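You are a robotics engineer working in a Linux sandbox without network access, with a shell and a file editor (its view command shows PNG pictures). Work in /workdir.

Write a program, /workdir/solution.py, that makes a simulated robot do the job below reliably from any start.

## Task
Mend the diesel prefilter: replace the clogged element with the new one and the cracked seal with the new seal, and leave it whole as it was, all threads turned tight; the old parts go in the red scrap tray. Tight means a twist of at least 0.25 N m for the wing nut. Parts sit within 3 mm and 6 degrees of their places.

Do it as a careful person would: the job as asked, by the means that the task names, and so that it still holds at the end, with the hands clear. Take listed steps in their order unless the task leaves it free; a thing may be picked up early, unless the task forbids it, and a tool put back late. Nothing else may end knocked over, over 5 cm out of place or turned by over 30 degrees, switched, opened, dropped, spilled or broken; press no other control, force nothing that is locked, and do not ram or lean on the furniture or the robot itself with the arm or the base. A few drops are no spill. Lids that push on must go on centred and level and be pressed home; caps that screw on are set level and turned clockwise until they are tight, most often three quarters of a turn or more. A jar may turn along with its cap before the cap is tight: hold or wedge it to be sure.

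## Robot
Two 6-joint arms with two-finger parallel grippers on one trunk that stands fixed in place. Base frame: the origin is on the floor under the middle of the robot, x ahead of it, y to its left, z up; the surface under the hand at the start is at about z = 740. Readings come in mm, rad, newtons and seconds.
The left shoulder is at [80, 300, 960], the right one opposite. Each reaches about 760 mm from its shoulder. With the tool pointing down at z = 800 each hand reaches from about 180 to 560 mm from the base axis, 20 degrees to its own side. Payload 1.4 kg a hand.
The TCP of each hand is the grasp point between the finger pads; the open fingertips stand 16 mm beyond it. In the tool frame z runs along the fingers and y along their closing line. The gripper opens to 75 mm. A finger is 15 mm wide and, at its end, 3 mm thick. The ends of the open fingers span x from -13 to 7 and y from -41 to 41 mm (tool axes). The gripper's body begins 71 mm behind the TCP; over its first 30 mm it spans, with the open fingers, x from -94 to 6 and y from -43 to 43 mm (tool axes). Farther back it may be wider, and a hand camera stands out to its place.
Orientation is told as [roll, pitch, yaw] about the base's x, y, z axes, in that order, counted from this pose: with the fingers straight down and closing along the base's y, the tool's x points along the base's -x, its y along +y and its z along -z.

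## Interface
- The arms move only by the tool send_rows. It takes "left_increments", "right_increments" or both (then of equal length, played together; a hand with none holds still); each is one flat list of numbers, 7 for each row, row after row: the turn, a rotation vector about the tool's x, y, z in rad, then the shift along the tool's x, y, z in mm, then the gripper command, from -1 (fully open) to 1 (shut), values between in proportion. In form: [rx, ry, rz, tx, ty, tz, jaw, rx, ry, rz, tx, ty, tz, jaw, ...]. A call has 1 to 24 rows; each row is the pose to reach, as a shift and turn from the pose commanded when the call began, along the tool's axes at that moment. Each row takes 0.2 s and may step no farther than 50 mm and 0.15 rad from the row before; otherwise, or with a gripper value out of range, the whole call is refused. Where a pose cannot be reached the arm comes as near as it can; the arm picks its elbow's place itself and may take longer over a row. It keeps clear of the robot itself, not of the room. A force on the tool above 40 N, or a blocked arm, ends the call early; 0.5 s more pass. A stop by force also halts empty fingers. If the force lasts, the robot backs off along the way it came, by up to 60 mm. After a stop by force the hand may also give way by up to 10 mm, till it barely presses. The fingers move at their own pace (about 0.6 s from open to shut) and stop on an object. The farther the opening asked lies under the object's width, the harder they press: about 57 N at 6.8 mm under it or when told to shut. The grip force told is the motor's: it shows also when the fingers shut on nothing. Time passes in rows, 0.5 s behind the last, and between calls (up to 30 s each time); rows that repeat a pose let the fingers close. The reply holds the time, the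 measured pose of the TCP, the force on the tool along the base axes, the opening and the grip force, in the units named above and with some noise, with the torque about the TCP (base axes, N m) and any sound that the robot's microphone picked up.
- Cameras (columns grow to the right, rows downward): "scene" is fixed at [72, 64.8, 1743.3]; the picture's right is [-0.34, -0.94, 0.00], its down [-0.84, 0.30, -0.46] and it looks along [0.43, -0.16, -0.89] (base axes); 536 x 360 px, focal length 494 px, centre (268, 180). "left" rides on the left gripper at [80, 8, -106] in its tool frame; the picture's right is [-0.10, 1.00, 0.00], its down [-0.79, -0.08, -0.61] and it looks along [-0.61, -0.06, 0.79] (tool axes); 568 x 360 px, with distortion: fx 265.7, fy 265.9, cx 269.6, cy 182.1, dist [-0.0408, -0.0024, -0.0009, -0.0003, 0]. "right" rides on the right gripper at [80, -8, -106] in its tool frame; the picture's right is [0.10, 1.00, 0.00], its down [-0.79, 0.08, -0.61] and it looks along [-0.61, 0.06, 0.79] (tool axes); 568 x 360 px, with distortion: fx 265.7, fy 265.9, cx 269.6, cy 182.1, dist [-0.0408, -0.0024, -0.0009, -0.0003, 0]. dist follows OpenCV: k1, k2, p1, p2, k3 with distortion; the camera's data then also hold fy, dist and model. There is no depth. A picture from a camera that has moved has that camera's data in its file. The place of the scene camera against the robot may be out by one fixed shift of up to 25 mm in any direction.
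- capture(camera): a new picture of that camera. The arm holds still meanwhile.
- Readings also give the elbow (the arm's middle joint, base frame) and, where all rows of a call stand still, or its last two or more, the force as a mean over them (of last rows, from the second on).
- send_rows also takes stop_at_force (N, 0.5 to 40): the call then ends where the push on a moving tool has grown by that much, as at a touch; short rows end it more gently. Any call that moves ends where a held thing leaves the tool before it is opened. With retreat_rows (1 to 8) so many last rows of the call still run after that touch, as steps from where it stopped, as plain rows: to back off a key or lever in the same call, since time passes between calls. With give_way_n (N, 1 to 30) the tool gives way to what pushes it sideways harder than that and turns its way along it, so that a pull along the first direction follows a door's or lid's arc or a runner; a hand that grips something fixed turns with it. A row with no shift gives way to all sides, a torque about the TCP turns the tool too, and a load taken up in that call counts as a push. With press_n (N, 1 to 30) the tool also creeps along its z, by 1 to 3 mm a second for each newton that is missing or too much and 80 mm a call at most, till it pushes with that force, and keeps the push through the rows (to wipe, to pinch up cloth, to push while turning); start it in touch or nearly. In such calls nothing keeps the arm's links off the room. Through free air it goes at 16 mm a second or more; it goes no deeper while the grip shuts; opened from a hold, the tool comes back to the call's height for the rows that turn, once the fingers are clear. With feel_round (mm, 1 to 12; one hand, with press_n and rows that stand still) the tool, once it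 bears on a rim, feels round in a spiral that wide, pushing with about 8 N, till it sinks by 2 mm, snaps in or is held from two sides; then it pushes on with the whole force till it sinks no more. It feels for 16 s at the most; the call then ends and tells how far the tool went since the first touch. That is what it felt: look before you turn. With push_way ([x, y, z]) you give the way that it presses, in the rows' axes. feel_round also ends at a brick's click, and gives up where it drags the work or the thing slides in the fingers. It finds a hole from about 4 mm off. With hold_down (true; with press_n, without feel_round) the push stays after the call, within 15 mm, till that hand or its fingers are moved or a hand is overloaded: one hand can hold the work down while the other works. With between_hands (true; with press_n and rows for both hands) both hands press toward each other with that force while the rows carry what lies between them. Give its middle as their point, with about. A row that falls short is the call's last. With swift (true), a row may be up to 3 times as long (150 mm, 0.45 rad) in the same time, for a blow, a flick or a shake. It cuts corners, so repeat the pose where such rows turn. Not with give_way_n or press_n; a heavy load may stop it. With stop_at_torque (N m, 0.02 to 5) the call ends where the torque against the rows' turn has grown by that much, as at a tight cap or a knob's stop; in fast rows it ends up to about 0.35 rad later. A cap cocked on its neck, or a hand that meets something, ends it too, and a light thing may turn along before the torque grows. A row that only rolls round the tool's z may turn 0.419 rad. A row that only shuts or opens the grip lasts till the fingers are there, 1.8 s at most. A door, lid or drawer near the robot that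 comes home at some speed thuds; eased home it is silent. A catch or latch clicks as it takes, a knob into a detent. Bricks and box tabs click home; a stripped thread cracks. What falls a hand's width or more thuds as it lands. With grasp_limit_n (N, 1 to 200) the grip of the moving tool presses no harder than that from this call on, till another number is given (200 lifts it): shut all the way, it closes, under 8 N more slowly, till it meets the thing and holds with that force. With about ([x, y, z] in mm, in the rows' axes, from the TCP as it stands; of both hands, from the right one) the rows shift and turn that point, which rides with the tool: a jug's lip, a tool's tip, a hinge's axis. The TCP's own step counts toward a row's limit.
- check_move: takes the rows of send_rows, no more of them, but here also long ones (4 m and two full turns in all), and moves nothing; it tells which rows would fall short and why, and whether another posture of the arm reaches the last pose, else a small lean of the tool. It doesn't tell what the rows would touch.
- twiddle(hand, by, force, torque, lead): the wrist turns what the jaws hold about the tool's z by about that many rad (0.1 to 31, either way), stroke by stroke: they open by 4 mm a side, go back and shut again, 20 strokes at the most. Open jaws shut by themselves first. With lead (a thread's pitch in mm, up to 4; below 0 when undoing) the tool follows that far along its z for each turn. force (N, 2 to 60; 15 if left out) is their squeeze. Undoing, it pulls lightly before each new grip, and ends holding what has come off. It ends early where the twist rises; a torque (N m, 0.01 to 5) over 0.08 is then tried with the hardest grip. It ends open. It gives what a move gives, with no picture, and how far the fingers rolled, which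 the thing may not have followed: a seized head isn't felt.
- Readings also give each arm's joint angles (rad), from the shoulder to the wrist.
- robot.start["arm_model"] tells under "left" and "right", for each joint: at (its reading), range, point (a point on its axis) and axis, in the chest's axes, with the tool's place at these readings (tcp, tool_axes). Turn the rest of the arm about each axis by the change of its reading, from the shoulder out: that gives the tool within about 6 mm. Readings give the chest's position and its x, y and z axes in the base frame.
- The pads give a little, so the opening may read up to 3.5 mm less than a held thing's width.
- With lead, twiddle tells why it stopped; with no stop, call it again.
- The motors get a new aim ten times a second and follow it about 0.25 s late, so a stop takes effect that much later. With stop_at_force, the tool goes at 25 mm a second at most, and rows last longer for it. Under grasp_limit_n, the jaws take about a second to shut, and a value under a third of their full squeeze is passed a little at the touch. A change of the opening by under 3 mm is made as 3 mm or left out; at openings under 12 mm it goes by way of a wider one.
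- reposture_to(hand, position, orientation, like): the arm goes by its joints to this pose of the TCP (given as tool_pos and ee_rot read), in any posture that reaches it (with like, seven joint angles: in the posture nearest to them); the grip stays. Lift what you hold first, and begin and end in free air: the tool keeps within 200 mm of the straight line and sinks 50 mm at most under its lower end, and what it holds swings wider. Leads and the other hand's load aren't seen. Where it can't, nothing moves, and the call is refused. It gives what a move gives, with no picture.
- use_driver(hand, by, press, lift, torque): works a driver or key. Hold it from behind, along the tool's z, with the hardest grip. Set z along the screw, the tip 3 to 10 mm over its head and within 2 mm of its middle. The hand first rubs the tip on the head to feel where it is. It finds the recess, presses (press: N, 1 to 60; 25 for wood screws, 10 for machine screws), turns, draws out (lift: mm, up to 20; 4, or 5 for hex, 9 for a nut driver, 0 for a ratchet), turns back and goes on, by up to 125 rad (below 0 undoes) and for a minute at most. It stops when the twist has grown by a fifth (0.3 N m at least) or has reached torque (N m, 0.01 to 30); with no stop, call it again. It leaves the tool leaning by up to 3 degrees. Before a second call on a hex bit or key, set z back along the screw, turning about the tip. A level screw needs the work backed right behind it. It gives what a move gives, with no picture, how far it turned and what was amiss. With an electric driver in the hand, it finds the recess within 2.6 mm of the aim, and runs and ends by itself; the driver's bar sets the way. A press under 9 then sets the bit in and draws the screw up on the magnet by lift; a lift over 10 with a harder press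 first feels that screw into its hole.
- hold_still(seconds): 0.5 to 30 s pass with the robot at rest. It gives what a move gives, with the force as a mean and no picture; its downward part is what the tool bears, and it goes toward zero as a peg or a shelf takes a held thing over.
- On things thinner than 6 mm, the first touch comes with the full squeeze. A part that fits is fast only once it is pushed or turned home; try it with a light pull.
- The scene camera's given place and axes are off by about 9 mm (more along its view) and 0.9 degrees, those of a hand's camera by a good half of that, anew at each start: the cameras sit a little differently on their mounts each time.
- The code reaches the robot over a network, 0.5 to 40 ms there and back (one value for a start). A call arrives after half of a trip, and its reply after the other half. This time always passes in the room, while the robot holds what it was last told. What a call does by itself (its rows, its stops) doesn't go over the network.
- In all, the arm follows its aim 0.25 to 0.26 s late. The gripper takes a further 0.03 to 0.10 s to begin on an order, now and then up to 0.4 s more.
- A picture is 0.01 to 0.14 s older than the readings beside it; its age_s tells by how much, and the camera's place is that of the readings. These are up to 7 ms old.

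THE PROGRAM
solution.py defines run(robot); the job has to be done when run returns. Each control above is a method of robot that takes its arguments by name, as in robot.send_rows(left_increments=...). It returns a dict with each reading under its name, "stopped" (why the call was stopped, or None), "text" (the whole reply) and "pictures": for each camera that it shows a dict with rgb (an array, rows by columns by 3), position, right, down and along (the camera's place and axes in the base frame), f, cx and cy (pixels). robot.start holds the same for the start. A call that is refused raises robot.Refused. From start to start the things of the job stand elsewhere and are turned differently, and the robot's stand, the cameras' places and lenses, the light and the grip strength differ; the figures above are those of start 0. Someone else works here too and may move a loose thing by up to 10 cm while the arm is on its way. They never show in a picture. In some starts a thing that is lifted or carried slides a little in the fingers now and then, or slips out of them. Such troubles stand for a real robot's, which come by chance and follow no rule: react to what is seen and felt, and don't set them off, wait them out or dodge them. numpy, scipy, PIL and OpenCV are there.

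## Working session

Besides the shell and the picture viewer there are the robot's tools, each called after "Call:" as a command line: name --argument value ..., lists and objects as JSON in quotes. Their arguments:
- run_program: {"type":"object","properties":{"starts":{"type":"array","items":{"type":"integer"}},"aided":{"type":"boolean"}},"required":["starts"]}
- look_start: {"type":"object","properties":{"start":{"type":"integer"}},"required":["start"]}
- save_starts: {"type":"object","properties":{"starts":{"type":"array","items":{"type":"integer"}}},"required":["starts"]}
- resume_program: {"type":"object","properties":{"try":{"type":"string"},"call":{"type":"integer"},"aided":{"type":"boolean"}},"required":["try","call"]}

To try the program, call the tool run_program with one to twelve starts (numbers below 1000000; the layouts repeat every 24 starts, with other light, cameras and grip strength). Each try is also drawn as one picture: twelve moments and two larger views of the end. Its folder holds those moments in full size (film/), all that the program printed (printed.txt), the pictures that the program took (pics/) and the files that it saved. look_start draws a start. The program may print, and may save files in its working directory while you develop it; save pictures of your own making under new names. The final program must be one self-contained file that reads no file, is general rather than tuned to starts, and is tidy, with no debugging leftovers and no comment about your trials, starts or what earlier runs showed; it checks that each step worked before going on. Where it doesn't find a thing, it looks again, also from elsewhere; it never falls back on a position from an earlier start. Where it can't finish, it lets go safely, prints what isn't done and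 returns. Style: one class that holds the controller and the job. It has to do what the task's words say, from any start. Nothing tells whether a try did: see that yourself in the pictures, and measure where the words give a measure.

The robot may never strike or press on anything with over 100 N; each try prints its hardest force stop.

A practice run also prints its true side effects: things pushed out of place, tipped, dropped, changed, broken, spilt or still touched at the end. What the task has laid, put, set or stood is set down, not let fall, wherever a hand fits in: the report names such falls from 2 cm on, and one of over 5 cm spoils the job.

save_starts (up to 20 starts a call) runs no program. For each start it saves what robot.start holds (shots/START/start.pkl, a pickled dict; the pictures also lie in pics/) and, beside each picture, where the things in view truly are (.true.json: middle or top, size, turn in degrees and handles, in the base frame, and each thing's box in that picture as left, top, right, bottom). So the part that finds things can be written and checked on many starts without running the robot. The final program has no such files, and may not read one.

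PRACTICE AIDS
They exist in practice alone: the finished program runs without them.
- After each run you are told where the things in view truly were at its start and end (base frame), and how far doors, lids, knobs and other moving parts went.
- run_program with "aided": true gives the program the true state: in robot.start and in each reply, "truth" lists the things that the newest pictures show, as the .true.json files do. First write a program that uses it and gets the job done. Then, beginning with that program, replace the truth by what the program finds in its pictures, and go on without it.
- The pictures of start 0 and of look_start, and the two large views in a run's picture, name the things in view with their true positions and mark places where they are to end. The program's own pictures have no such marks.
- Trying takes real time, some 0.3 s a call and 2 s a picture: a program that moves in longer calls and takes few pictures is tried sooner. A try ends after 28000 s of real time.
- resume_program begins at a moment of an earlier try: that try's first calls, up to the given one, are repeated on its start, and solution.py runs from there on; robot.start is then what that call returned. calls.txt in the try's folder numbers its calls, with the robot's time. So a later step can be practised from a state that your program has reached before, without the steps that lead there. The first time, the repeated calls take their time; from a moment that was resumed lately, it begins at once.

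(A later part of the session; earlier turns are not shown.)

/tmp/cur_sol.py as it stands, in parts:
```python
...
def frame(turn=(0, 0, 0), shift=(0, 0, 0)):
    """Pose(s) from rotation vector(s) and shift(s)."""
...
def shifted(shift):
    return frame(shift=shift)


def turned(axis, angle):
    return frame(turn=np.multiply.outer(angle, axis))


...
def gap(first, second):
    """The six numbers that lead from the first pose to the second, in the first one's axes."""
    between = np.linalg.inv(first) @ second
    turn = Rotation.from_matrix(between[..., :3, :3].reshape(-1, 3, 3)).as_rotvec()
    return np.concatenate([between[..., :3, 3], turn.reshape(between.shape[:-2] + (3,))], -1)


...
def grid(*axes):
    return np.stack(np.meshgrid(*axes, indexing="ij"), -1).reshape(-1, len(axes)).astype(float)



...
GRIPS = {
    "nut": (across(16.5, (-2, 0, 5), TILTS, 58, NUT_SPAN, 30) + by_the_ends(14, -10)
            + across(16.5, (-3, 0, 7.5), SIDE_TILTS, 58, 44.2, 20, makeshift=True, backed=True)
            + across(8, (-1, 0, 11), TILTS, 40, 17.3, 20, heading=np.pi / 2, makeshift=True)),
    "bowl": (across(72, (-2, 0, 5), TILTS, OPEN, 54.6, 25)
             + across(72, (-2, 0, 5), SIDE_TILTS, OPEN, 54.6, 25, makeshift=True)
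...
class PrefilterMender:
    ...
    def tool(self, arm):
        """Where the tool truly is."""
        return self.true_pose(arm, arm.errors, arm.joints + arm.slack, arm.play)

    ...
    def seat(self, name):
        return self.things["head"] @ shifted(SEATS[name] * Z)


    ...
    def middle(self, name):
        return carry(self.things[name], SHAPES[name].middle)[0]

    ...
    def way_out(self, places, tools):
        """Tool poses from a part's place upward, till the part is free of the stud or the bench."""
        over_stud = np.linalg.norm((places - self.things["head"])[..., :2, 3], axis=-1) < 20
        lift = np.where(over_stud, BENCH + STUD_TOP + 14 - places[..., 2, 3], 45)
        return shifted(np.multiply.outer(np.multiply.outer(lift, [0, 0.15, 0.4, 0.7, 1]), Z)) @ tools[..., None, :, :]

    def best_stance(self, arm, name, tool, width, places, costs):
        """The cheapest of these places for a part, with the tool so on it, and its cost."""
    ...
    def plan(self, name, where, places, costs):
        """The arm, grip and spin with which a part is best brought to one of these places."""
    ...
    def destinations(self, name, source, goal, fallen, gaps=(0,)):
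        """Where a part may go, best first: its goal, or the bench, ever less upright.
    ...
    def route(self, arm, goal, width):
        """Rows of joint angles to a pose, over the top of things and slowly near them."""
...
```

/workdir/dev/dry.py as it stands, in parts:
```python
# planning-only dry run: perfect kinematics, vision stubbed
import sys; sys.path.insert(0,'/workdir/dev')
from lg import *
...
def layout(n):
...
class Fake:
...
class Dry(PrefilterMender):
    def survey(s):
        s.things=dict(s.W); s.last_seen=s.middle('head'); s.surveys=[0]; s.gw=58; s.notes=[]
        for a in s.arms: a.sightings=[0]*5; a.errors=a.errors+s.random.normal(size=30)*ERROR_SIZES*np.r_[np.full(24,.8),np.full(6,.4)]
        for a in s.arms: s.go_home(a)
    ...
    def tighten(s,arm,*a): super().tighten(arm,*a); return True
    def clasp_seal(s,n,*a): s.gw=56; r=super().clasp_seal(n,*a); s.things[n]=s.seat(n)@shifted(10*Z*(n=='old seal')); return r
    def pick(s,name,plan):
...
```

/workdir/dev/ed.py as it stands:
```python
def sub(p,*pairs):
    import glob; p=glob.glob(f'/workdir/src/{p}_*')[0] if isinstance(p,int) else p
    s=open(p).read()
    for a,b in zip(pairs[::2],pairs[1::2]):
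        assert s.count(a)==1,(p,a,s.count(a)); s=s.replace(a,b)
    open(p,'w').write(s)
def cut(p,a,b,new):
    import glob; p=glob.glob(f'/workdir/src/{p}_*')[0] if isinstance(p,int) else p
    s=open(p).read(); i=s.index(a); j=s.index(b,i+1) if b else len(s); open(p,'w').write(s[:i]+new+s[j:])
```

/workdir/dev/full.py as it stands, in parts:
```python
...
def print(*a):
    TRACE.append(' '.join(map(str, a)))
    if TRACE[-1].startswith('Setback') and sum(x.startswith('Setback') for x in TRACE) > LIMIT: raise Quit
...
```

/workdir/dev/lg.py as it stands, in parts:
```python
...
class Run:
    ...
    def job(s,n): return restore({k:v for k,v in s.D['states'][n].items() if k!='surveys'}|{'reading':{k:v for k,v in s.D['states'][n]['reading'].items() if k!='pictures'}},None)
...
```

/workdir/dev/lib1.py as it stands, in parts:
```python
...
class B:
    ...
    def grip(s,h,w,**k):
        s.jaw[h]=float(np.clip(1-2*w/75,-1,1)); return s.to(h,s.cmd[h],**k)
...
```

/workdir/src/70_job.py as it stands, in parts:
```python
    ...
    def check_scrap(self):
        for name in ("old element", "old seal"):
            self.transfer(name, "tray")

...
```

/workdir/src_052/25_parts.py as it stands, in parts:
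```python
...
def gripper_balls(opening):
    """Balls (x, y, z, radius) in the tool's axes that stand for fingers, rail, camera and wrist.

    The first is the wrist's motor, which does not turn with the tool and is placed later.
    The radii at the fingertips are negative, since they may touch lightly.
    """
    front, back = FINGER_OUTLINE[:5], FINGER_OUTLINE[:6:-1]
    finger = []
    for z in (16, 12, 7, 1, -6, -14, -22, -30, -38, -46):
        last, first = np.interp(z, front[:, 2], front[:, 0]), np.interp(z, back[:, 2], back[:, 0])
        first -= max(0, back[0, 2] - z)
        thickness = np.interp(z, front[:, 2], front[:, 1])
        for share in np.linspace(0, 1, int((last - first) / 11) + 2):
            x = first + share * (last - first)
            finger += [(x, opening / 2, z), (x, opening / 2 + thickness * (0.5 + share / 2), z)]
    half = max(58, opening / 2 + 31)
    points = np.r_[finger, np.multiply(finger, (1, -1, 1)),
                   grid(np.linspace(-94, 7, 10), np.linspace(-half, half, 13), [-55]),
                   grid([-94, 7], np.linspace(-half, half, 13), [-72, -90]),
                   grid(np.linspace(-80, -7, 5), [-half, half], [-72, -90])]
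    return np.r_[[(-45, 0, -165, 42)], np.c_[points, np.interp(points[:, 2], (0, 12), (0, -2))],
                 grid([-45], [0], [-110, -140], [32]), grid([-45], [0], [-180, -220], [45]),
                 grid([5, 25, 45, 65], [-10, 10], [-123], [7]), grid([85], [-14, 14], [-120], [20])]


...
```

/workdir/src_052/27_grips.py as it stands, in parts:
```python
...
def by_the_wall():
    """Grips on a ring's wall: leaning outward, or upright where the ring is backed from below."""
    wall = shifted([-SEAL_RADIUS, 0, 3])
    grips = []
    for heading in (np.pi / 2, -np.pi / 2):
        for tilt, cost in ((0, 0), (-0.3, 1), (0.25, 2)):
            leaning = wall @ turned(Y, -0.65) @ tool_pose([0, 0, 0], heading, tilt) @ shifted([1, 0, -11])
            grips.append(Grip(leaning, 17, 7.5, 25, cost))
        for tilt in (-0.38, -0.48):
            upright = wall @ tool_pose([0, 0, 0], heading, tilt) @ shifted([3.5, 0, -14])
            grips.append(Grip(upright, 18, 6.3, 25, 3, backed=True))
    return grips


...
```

```bash
cd /workdir && cat > /tmp/e8.py <<'EOF'
import sys; sys.path.insert(0,'/workdir/dev')
from ed import *
sub(25, '''                   grid(np.linspace(-94, 7, 10), np.linspace(-half, half, 13), [-55]),
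                   grid([-94, 7], np.linspace(-half, half, 13), [-72, -90]),
                   grid(np.linspace(-80, -7, 5), [-half, half], [-72, -90])]
''', '''                   grid([-94, 7], np.linspace(-half, half, 13), [-55, -72, -90]),
                   grid(np.linspace(-83, -4, 7), [-half, half], [-55, -72, -90])]
''', '''                 grid([-45], [0], [-110, -140], [32]),''', '''                 grid(np.linspace(-87, 0, 8), np.linspace(7 - half, half - 7, 10), [-62], [7]),
                 grid([-45], [0], [-110, -140], [32]),''')
sub(27, '((0, 0), (-0.3, 1), (0.25, 2))', '((0, 0), (-0.3, 1), (0.25, 2), (-0.5, 3))')
EOF
python3 /tmp/e8.py; cat > dev/p3.py <<'EOF'
# plan for a ring lying askew on the spigot, all layouts
from dry import *
for n in eval(sys.argv[1]):
    R=Fake(n); j=R.job=Dry(R); j.W=layout(n); j.random=np.random.default_rng(n); j.survey(); out=[]
    for k in ('nut','bowl','collar','old element'): del j.things[k]
    for way in np.arange(6)*np.pi/3+n:
        t=j.random.choice([.42,.55,.65]); j.things['old seal']=shifted(j.seat('old seal')[:3,3])@turned(Z,way)@frame(t*Y,(22*t*t-3*t,0,7))
        p=w=None
        for w,st in j.destinations('old seal',j.middle('old seal'),'tray',False):
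            p=j.plan('old seal',w,*st)
            if p or w=='bench': break
        out.append('%s%d/%.0f%s'%(p.arm.name[0],[g is p.grip for g in GRIPS['old seal']].index(True),p.cost,w[0])+'@%.0f'%np.degrees(gap(j.things['old seal'],p.start)[5]) if p else 'NONE%.2f'%t)
    print(n,*out)
EOF
cd dev; export OMP_NUM_THREADS=1; (python3 p3.py '[0,1,3,4,8,9]' > /tmp/o1 & sleep 1; python3 p3.py '[10,12,13,14,19,23]' > /tmp/o2; wait; cat /tmp/o1 /tmp/o2); cd ../runs; sed -n "/== STEP take_off/,\$p" 052_start195/trace.txt | grep -v -E 'head (left|right)|torque grew' | grep -E -B4 -A3 "no free|slipped" | cut -c1-150
```

```text
0 r6/8t@45 r0/8t@-45 NONE0.42 r3/11t@-15 l6/11t@60 r6/11t@60
1 r2/11t@-45 l3/11t@-15 NONE0.42 l6/11t@60 l8/12t@45 l0/7t@-45
3 r1/12t@0 r0/9t@-45 r2/15t@45 r6/8t@45 r0/9t@-45 r0/11t@-60
4 r0/9t@-45 l7/7t@15 r6/7t@45 r0/7t@-45 r0/11t@-60 r3/12t@15
8 r0/9t@-45 l9/12t@15 r0/9t@-45 l6/9t@45 r6/8t@45 l8/12t@-45
9 l2/16t@45 r0/10t@-45 l6/9t@45 r6/9t@45 l0/11t@-60 r0/8t@-45
10 r0/9t@-45 l6/7t@45 r6/7t@45 r0/8t@-45 r0/8t@-45 r3/19t@30
12 r6/8t@45 r2/11t@-45 r0/9t@-45 r8/13t@-45 r0/9t@-45 l6/7t@45
13 l0/8t@-45 r0/10t@-45 l1/9t@-45 l2/15t@45 l6/8t@45 l1/7t@-15
14 l8/13t@-45 l1/9t@-30 NONE0.42 l6/8t@45 r6/14b@60 l0/7t@-45
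19 r6/7t@45 r0/7t@-45 l0/9t@-45 r7/15t@60 l6/8t@45 l1/8t@-15
23 l6/12t@60 l8/11t@45 l0/8t@-45 r0/8t@-45 r0/12t@-60 l2/13t@45
251 t417 measure new seal True [0.99 1.00 96] at [-129.  -165.6   13.5] lean 0 err [ 1.  -3.6 -1.5] tilt 0
251 t417 PICK new seal right grip 5 cost 4.7
256 t432 measure new seal True [0.88 0.90 78] at [-130.9 -161.8   16.3] lean 0 err [-0.9  0.2  1.3] tilt 0
261 t438 picked 8.1
Setback: there is no free way for the hand
Setback: there is no free way for the hand
264 t444 load new seal [0.74 0.97 63] change 2.4 5 open 8.1 at [ -1.3  -0.2 176.3] lean 5 err [0.7 0.8 0.8] tilt 6
268 t448 load new seal [0.63 0.98 54] change 0.1 1 open 8.1 at [-0.8  0.  74.6] lean 1 err [1.2 1.  0.1] tilt 1
271 t451 let go new seal off [-0.2 -0.   1.5] F [ 4.6 -0.5 -0.2]
--
401 t639 PICK nut right grip 0 cost 1.7
404 t643 measure nut True [0.90 0.89 54] at [ -14.8 -182.3   13.1] lean 0 err [-1.8 -0.3  1.6] tilt 0 yawerr 0
408 t648 picked 45.0
409 t651 !! stopped in row 8 (right hand): the held thing left the tool; the commanded pose  heard: thud @ bring_over/travel/follow_route
Setback: the nut has slipped out of the fingers
412 t656 spot nut False 
415 t660 spot nut True at [ -29.1 -164.3    9.1] lean 90 err [ 0.9 -0.3  0.1] tilt 90 yawerr -31
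418 t664 spot nut True at [ -28.6 -163.9    9.1] lean 90 err [1.4 0.1 0.1] tilt 90 yawerr -32
```

```bash
cd /workdir/runs; sed -n "/== STEP screw_on/,\$p" 052_start195/trace.txt | grep -v -E 'head (left|right)|torque grew|settle' | sed -n '10,48p' | cut -c1-150; cat > /tmp/c7.py <<'EOF'
import sys; sys.path.insert(0,'/workdir/dev')
from lg import *
R=Run('052_start195'); j=R.job(261); a=j.arms[0]; n=262
for n in (261,262):
    j=R.job(n); a=j.arms[0]; print(n,a.load,(j.tool(a)-j.things['head'])[:3,3].round(),j.setbacks)
j=R.job(261); a=j.arms[0]; j.setbacks=0
w,st=next(j.destinations('new seal',j.tool(a)[:3,3],'stud',False)); tool=np.linalg.inv(a.hold)
c,place=j.best_stance(a,a.load,tool,a.grip.gape,*st); goal=j.way_out(place,place@tool)[-1]
cl=j.clearance
def f(arm,path,balls,*k):
    r=cl(arm,path,balls,*k); i=r.argmin(); print('free',r[0].round(),r[-1].round(),'min',r.min().round(1),i,len(r),[nm for nm in j.things if cl(arm,path[i:i+1],balls,[nm])[0]>r[i]+.01],r[:8].round()); return r
j.clearance=f
try: j.route(a,goal,8)
except Setback as e: print(e)
EOF
python3 /tmp/c7.py
```

```text
418 t664 spot nut True at [ -28.6 -163.9    9.1] lean 90 err [1.4 0.1 0.1] tilt 90 yawerr -32
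418 t664 measure nut True [0.80 0.80 40] at [ -28.6 -163.9    9.2] lean 90 err [1.4 0.1 0.2] tilt 90 yawerr -31
418 t664 PICK nut right grip 7 cost 10.6
421 t670 measure nut True [0.90 0.75 41] at [ -29.5 -162.8    9.2] lean 90 err [0.5 1.2 0.2] tilt 90 yawerr -31
426 t679 picked 15.2
430 t687 load nut [0.50 0.96 23] change 0.9 20 open 13.9 at [  30.1 -173.2   67.2] lean 29 err [-0.9 -1.2  0.7] tilt 29 yawerr 1
433 t693 load nut [0.47 0.96 25] change 0.4 0 open 13.9 at [  33.1 -175.3   54.4] lean 90 err [-0.9 -1.3  1.9] tilt 90 yawerr -20
435 t695 let go nut off [-0.5 -1.   2. ] F [-2.6 -0.7  5.9]
442 t702 spot nut True at [  36.  -174.1    9.1] lean 90 err [ 1.  -0.1  0.1] tilt 90 yawerr -6
442 t702 measure nut True [0.91 0.81 42] at [  36.1 -174.1    9.2] lean 90 err [ 1.1 -0.1  0.2] tilt 90 yawerr -6
442 t702 PICK nut right grip 10 cost 9.0
445 t709 measure nut True [0.75 0.63 31] at [  34.5 -173.5    9.1] lean 90 err [-0.5  0.5  0.1] tilt 90 yawerr -8
451 t716 picked 44.3
454 t724 load nut [0.43 0.84 42] change 2.9 5 open 44.3 at [  10.7 -176.7   55.1] lean 17 err [-2.3  0.3  1.6] tilt 19 yawerr -15
457 t728 load nut [0.46 0.78 39] change 0.2 0 open 44.3 at [  37.6 -221.8   59.6] lean 19 err [-1.4 -1.8  1.6] tilt 22 yawerr -16
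459 t731 let go nut off [4.1 0.4 1.3] F [-5.9  2.   4.9]
466 t739 measure nut True [0.87 0.90 60] at [  37.4 -228.2   16. ] lean 2 err [-3.6 -0.2  4.5] tilt 0 yawerr -0
466 t739 PICK nut right grip 0 cost 3.1
469 t745 measure nut True [0.88 0.94 62] at [  40.2 -228.1   15.7] lean 2 err [-0.8 -0.1  4.2] tilt 0 yawerr -0
477 t753 picked 45.0
480 t758 load nut [0.12 0.84 54] change 0.8 2 open 45.0 at [ -1.1  -0.2 185.6] lean 2 err [-1.1  0.8  4.1] tilt 2 yawerr -0
487 t763 load nut [0.10 0.91 58] change 0.6 1 open 45.0 at [  0.7   1.1 175.7] lean 2 err [-1.3  2.1  3.7] tilt 2 yawerr -0
490 t765 load nut [0.12 0.91 58] change 0.3 0 open 45.0 at [  0.2   1.  182.5] lean 0 err [-0.8  1.   5. ] tilt 3 yawerr -1
494 t768 load nut [0.27 0.84 54] change 0.4 3 open 45.0 at [  0.   -0.3 176.3] lean 4 err [-1.   2.7  4.3] tilt 4 yawerr -0
497 t770 load nut [0.35 0.91 59] change 0.4 1 open 45.0 at [  0.2  -2.5 181.5] lean 1 err [-0.8  2.5  5.5] tilt 2 yawerr -0
503 t774 load nut [0.26 0.86 55] change 0.3 1 open 45.0 at [  0.4  -0.4 176.3] lean 3 err [-0.6  2.6  4.3] tilt 1 yawerr 0
506 t776 load nut [0.35 0.94 61] change 0.7 1 open 45.0 at [ -1.3   0.2 180.2] lean 2 err [-0.3  2.2  5.2] tilt 2 yawerr -0
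511 t779 load nut [0.22 0.88 57] change 0.4 1 open 45.0 at [ -0.8   2.7 171.7] lean 1 err [-0.8  2.7  4.7] tilt 0 yawerr 0
514 t781 load nut [0.32 0.86 56] change 0.3 1 open 45.0 at [  0.5  -2.  178.5] lean 0 err [-0.5  2.   6. ] tilt 0 yawerr 0
521 t786 load nut [0.31 0.89 58] change 0.6 2 open 45.0 at [  0.2  -3.8 176.6] lean 2 err [-0.8  3.2  4.6] tilt 1 yawerr 1
524 t788 load nut [0.35 0.92 60] change 0.3 1 open 45.0 at [ -2.1   2.5 181.4] lean 1 err [-1.1  2.5  5.4] tilt 2 yawerr -0
529 t792 load nut [0.38 0.83 54] change 0.4 1 open 45.0 at [ -0.7   2.8 171.7] lean 1 err [-0.7  2.8  4.7] tilt 0 yawerr -0
Setback: the nut does not go over the stud
534 t802 load nut [0.26 0.89 58] change 1.5 5 open 45.0 at [ -0.6  -2.5 190. ] lean 6 err [ 1.4 -2.5  6. ] tilt 7 yawerr -0
539 t806 load nut [0.14 0.95 62] change 0.1 0 open 45.0 at [  0.1  -0.7 177. ] lean 2 err [ 1.1 -2.7  5. ] tilt 1 yawerr -0
542 t808 load nut [0.18 0.97 63] change 0.1 0 open 45.0 at [  2.6   1.5 183.7] lean 1 err [ 0.6 -1.5  6.7] tilt 1 yawerr 0
548 t812 load nut [0.16 0.98 64] change 0.2 1 open 45.0 at [  0.4  -0.2 177.2] lean 2 err [ 1.4 -2.2  5.2] tilt 1 yawerr -1
551 t814 load nut [0.20 0.94 61] change 0.0 0 open 45.0 at [  1.    2.4 182. ] lean 1 err [ 1.  -1.6  7. ] tilt 2 yawerr 0
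558 t819 load nut [0.18 0.94 61] change 0.2 1 open 45.0 at [ -0.4  -0.  177.2] lean 2 err [ 1.6 -3.   5.2] tilt 1 yawerr -0
261 new seal [-109. -150.   69.] 2
262 new seal [ -3. -32. 183.] 2
free 36.0 23.0 min -2.9 51 58 ['head'] [36. 34. 32. 30. 27. 25. 23. 20.]
free 36.0 23.0 min -2.5 58 66 ['head'] [36. 37. 38. 41. 45. 50. 54. 56.]
free 36.0 23.0 min -81.4 30 93 [] [36. 37. 38. 41. 44. 49. 54. 56.]
free 36.0 23.0 min 2.0 57 69 ['head'] [36. 37. 38. 41. 45. 50. 54. 56.]
free 36.0 23.0 min -78.9 29 95 [] [36. 37. 38. 41. 45. 49. 54. 56.]
free 36.0 23.0 min 1.5 25 105 [] [36. 37. 38. 41. 45. 49. 54. 56.]
there is no free way for the hand
```

```bash
cd /workdir && wc -l src/*.py && cat /tmp/c7.py
```

```text
    94 src/10_head.py
   138 src/20_shapes.py
   236 src/25_parts.py
    87 src/27_grips.py
   268 src/30_class.py
   279 src/40_vision.py
   243 src/45_find.py
   233 src/50_plan.py
   178 src/60_handle.py
   303 src/70_job.py
     4 src/90_run.py
  2063 total
import sys; sys.path.insert(0,'/workdir/dev')
from lg import *
R=Run('052_start195'); j=R.job(261); a=j.arms[0]; n=262
for n in (261,262):
    j=R.job(n); a=j.arms[0]; print(n,a.load,(j.tool(a)-j.things['head'])[:3,3].round(),j.setbacks)
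j=R.job(261); a=j.arms[0]; j.setbacks=0
w,st=next(j.destinations('new seal',j.tool(a)[:3,3],'stud',False)); tool=np.linalg.inv(a.hold)
c,place=j.best_stance(a,a.load,tool,a.grip.gape,*st); goal=j.way_out(place,place@tool)[-1]
cl=j.clearance
def f(arm,path,balls,*k):
    r=cl(arm,path,balls,*k); i=r.argmin(); print('free',r[0].round(),r[-1].round(),'min',r.min().round(1),i,len(r),[nm for nm in j.things if cl(arm,path[i:i+1],balls,[nm])[0]>r[i]+.01],r[:8].round()); return r
j.clearance=f
try: j.route(a,goal,8)
except Setback as e: print(e)
```

```bash
cd /workdir && cat src/50_plan.py
```

```text
    # ------------------------------------------------------------ planning

    def clearance(self, arm, joints, balls, but=(), worth=1.0):
        """For each set of joint angles: how far balls on the tool stay from everything known."""
        centres, radii = balls[:, :3], balls[:, 3]
        points = carry(self.true_pose(arm, arm.errors, joints + arm.slack, arm.play), centres)
        straight = self.true_pose(arm, arm.errors, joints * (1, 1, 1, 1, 0, 0), arm.play)
        points[:, :1] = carry(straight, arm.wrist - 70 * X)
        x, y, z = np.moveaxis(carry(self.forward(arm, joints), centres), -1, 0)
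        from_body = np.min([np.hypot(np.maximum(x - BEAM_FRONT, 0), np.maximum(z - BEAM_TOP, 0)) - 20,
                            np.hypot(x - arm.shoulder[0], y - arm.shoulder[1]) - 68, x - MAST,
                            arm.side * y + OTHER_ARM], axis=0)
        free = np.minimum(points[..., 2] - BENCH - radii, 3 * (from_body - radii) / worth)
        for name, pose in self.things.items():
            if name not in but:
                low, high = SHAPES[name].bounds
                local = (points - pose[:3, 3]) @ pose[:3, :3]
                beyond = np.maximum(low - local, local - high).max(-1) - radii
                near = beyond * worth < np.minimum((free * worth).min(1, keepdims=True), 80)
                apart = distance(SHAPES[name], local[near]) - np.broadcast_to(radii, near.shape)[near]
                free[near] = np.minimum(free[near], apart)
        return (free * worth).min(1)

    def strain(self, arm, ways, width, but=(), margin=2.0):
        """The cost of each way (a row of tool poses): infinite if out of reach or blocked.

        At work on a part the fingertips are placed most exactly, so their room is worth more.
        """
        joints, room = self.solve(arm, ways)
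        room, cost, balls = room.min(1), np.full(len(ways), np.inf), gripper_balls(width)
        worth = np.interp(balls[:, 2], (-55, -14, 12), (1, 2, 5)) if but else 1.0
        for chunk in np.array_split(np.flatnonzero(room > 0.06), len(ways) // 200 + 1):
            if len(chunk):
                free = self.clearance(arm, joints[chunk].reshape(-1, 6), balls, but, worth)
                free = free.reshape(len(chunk), -1).min(1) - margin
                cost[chunk] = np.where(free > 0, 20 / (np.abs(free) + 2) + 0.2 / room[chunk], np.inf)
        return cost + self.whim(len(cost))

    def whim(self, count=None):
        """A random cost that grows with each setback, so that a retry goes another way."""
        return self.setbacks * self.random.random(count)

    def within_reach(self, arm, poses):
        """The pose(s), leaning outward by as little as the arm needs to get there."""
        pivots = shifted(poses[..., :3, 3])
        axes = np.cross(unit((poses[..., :3, 3] - arm.shoulder) * (1, 1, 0)), Z)
        leaning = pivots @ turned(axes, np.arange(0, 0.5, 0.01)) @ np.linalg.inv(pivots) @ poses
        least = np.minimum(self.solve(arm, leaning)[1], 0.05).argmax(0)
        return np.take_along_axis(leaning, np.asarray(least)[None, ..., None, None], 0)[0]

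    def way_out(self, places, tools):
        """Tool poses from a part's place upward, till the part is free of the stud or the bench."""
        over_stud = np.linalg.norm((places - self.things["head"])[..., :2, 3], axis=-1) < 20
        lift = np.where(over_stud, BENCH + STUD_TOP + 14 - places[..., 2, 3], 45)
        return shifted(np.multiply.outer(np.multiply.outer(lift, [0, 0.15, 0.4, 0.7, 1]), Z)) @ tools[..., None, :, :]

    def best_stance(self, arm, name, tool, width, places, costs):
        """The cheapest of these places for a part, with the tool so on it, and its cost."""
        tools = places @ tool
        costs = costs + 3 * np.maximum(np.abs(tools[:, 2, 1]) - abs(tool[2, 1]), 0)
        best = np.inf, None
        for chunk in np.array_split(np.argsort(costs), len(costs) // 100 + 1):
            if costs[chunk[0]] + 1 < best[0]:
                ways = self.way_out(places[chunk], tools[chunk])
                cost = costs[chunk] + self.strain(arm, ways, width, [name], 0 if arm.load else 2)
                if cost.min() < best[0]:
                    best = cost.min(), places[chunk[cost.argmin()]]
        return best

    def spins(self, name, grip):
        """The poses that all mean the same place of a part, and their costs with this grip.

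        A ring is best taken where it is highest, and upright only where it lies on something.
        """
        spins = SPINS if name != "nut" else SPINS[[0, 12] + self.fallen(name) * [1, 11, 13, 23]]
        poses = self.things[name] @ turned(Z, spins)
        if name not in RINGS:
            return poses, np.zeros(len(poses))
        under = carry(poses, grid([1 - SEAL_RADIUS], [-9, 9], [-4]))
        height = under[..., 2].mean(1)
        free = np.min([under[..., 2].ravel() - BENCH] + [
            distance(SHAPES[other], carry(np.linalg.inv(pose), under.reshape(-1, 3)))
            for other, pose in self.things.items() if other != name], axis=0)
        backed = (free.reshape(-1, 2) < 0).all(1)
        return poses, np.where(backed == grip.backed, (height.max() - height) / 2, np.inf)

    def plan(self, name, where, places, costs):
        """The arm, grip and spin with which a part is best brought to one of these places."""
        best = SimpleNamespace(cost=np.inf)
        for grip, arm in product(GRIPS[name], self.fit_arms()):
            cost = grip.cost + arm.at_home + self.whim()
            if grip.makeshift and not self.fallen(name):
                cost += 30 if where == "bench" and not self.on_stud(name) else np.inf
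            if cost < best.cost:
                taking, start = self.best_stance(arm, name, grip.tool, grip.gape, *self.spins(name, grip))
                cost += taking
            if cost < best.cost:
                cost += self.best_stance(arm, name, grip.tool, grip.gape, places, costs)[0]
            if cost < best.cost:
                best = SimpleNamespace(cost=cost, arm=arm, grip=grip, start=start)
        return best if np.isfinite(best.cost) else None

    @staticmethod
    def stances(name, points, costs, tilts=(0,)):
        """The poses of a part put down on these points, at each spin and tilt, and their costs."""
        shape, tipped = SHAPES[name], turned(Y, np.array(tilts))
        lowest = carry(tipped, shape.shell)[..., 2].min(1, keepdims=True)
        tipped = shifted(carry(tipped, shape.middle)[:, 0] * (-1, -1, 0) - lowest * Z) @ tipped
        poses = shifted(points)[:, None, None] @ turned(Z, SPINS)[:, None] @ tipped
        costs = np.reshape(costs, (-1, 1, 1)) + 4 * np.abs(tilts)
        return poses.reshape(-1, 4, 4), np.broadcast_to(costs, poses.shape[:3]).ravel()

    def nearest_arm(self, point):
        return min(self.fit_arms(), key=lambda arm: np.hypot(*(point - arm.shoulder)[:2]))

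    def parking(self, name, source, onward):
        """Free places on the bench between two points, with room for a hand, and their costs."""
        points = grid(np.arange(240, 600, 15), np.arange(-480, 481, 15), [BENCH])
        cost = (np.linalg.norm(points - source, axis=1) + np.linalg.norm(points - onward, axis=1)) / 300
        cost += (np.maximum(300 - points[:, 0], 0) / 40) ** 2
        for end in (source, onward):
            out = np.linalg.norm((points - self.nearest_arm(end).shoulder)[:, :2], axis=1)
            cost += (np.maximum(np.abs(out - 360) - 80, 0) / 25) ** 2
        radius, _, height = SHAPES[name].bounds[1]
        for other, pose in self.things.items():
            if other != name:
                free = distance(SHAPES[other], carry(np.linalg.inv(pose), points + 5 * Z)) - radius
                wanted = 35 + 0.7 * min(max(height, SHAPES[other].bounds[1][2]), 92)
                cost += np.where(free > 25, (np.maximum(wanted - free, 0) / 25) ** 2, np.inf)
        bare = np.max([self.likeness(view, BARE_BENCH, shifted(points)) for view in self.surveys], axis=0)
        cost += 6 * np.maximum(0.7 - bare, 0)
        chosen = []
        for index in np.argsort(cost)[:150]:
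            if len(chosen) < 6 and all(np.linalg.norm(points[index] - points[i]) > 40 for i in chosen):
                chosen.append(index)
        return points[chosen], cost[chosen]

    def tray_places(self, name):
        """Free places in the tray, and their costs."""
        local = grid([-18, 0, 18], [-48, -24, 0, 24, 48], [4])
        points = carry(self.things["tray"], local) * (1, 1, 0) + (BENCH + local) * Z
        cost = np.abs(local[:, 0]) / 60
        if name not in RINGS:
            cost += (48 - np.abs(local[:, 1])) / 30
        for other in set(GRIPS) & set(self.things) - {name}:
            apart = np.linalg.norm((points - self.middle(other))[:, :2], axis=1)
            cost += np.where(apart > 62, 120 / (apart + 60), np.inf)
        return points, cost

    def destinations(self, name, source, goal, fallen, gaps=(0,)):
        """Where a part may go, best first: its goal, or the bench, ever less upright.

        If it has to stay on its side, it is laid across the arm, where it is easily stood up.
        Where the fingers would meet the bench first, one of the gaps may be left under it.
        """
        if goal == "stud" and not fallen:
            yield goal, self.stances(name, carry(self.things["head"], GATES[name][1] * Z), 0)
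        tilts = (0.15, 0.3, 0.45) if name in RINGS else (0,)
        if goal == "tray":
            yield goal, self.stances(name, *self.tray_places(name), tilts + fallen * (1.57, -1.57))
        points, costs = self.parking(name, source, self.middle("tray" if goal == "tray" else "head"))
        parking = np.vstack([points + up * Z for up in gaps]), np.hstack([costs + 3 * up for up in gaps])
        yield "bench", self.stances(name, *parking, tilts)
        for tilt in (*np.linspace(0, SHAPES[name].steady, 4)[1:], 1.57, 1.9):
            poses, costs = self.stances(name, *parking, (tilt, -tilt))
            outward = bearing(poses[:, :3, 3] - self.nearest_arm(source).shoulder)
            askew = np.cos(bearing(poses[:, :3, 2]) - outward) - 0.3
            yield "bench", (poses, costs + 20 * askew ** 2 * (tilt > 1))

    def raised(self, arm, pose, balls, height):
        """Joint angles from a pose up to where all the balls are this high, drawn in if need be."""
        rise = BENCH + height - (carry(pose, balls[:, :3])[:, 2] - np.maximum(balls[:, 3], 0)).min()
        inward = unit((arm.shoulder - pose[:3, 3]) * (1, 1, 0))
        path = []
        for up in np.linspace(0, rise, int(max(rise, 0) / 40) + 2)[1:] if rise > 3 else []:
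            joints, room = self.solve(arm, shifted(up * Z + np.outer(np.arange(0, 240, 15), inward)) @ pose)
            path.append(np.clip(joints[np.argmax(np.minimum(room, 0.06))],
                                arm.limits[0] + 0.05, arm.limits[1] - 0.05))
        return path

    def route(self, arm, goal, width):
        """Rows of joint angles to a pose, over the top of things and slowly near them."""
        balls = gripper_balls(width)
        if arm.load:
            shell = carry(arm.hold, SHAPES[arm.load].shell)
            balls = np.r_[balls, np.c_[shell, np.zeros(len(shell))]]
        start, end, routes = self.goal_tool(arm), self.solve(arm, goal)[0], []
        between = frame((arm.goal[0] + end[0]) / 2 * Z, arm.shoulder) @ tool_pose([370, 0, 30], 0, 0.2)
        for first, second, *detour in ((0, 0), (110, 110), (190, 110), (110, 190), (190, 190),
                                       (220, 220, self.solve(arm, between)[0])):
            corners = np.array([*self.raised(arm, start, balls, first), *detour,
                                *self.raised(arm, goal, balls, second)[::-1], end])
            path = np.vstack([arm.goal, self.paced(arm, corners, 7, 0.04)])
            poses = self.true_pose(arm, arm.errors, path, arm.play)
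            free = self.clearance(arm, path, balls)
            moves = np.diff(carry(poses, balls[::8, :3]), axis=0)
            lowest = carry(poses, balls[:, :3])[..., 2].min(1) - BENCH
            pace = np.clip(10 + 0.2 * free[1:], 10, np.where(lowest[1:] > 180, 40, 24))
            time = np.maximum(np.linalg.norm(moves, axis=2).max(1) / pace,
                              np.linalg.norm(gap(poses[:-1], poses[1:])[:, 3:], axis=1) / 0.115)
            sideways = np.linalg.norm(moves[..., :2], axis=2).max(1)
            cost = (time @ (1 + (np.maximum(25 - free[1:], 0) / 5) ** 2)
                    + sideways @ (lowest[1:] < 100) / 3)
            if free.min() > min(4, free[0] - 2, free[-1] - 2):
                routes.append((cost, path, time))
        if not routes:
            raise Setback("there is no free way for the hand")
        return self.rows_by_time(*min(routes, key=lambda route: route[0])[1:])

    def travel(self, arm, goal, width=None):
        """Bring the tool to a pose through free air, with the other arm out of the way."""
        for other in self.arms:
            if other is not arm:
                self.go_home(other)
        width = arm.width if width is None or arm.load else width
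        self.follow_route(arm, goal, width)

    def follow_route(self, arm, goal, width):
        self.trim(arm)
        arm.at_home, arm.trimmed = False, np.zeros(6)
        self.insist(self.send(arm, self.route(arm, goal, max(width, self.opening(arm))), width))

    def go_home(self, arm):
        if not arm.at_home:
            home = tool_pose([270, arm.side * 440, BENCH + 260], arm.side * 0.3, 0.2)
            self.follow_route(arm, home, arm.width)
            arm.at_home = True

    @staticmethod
    def insist(stopped):
        if stopped:
            raise Setback(f"a move was stopped: {stopped}")
```

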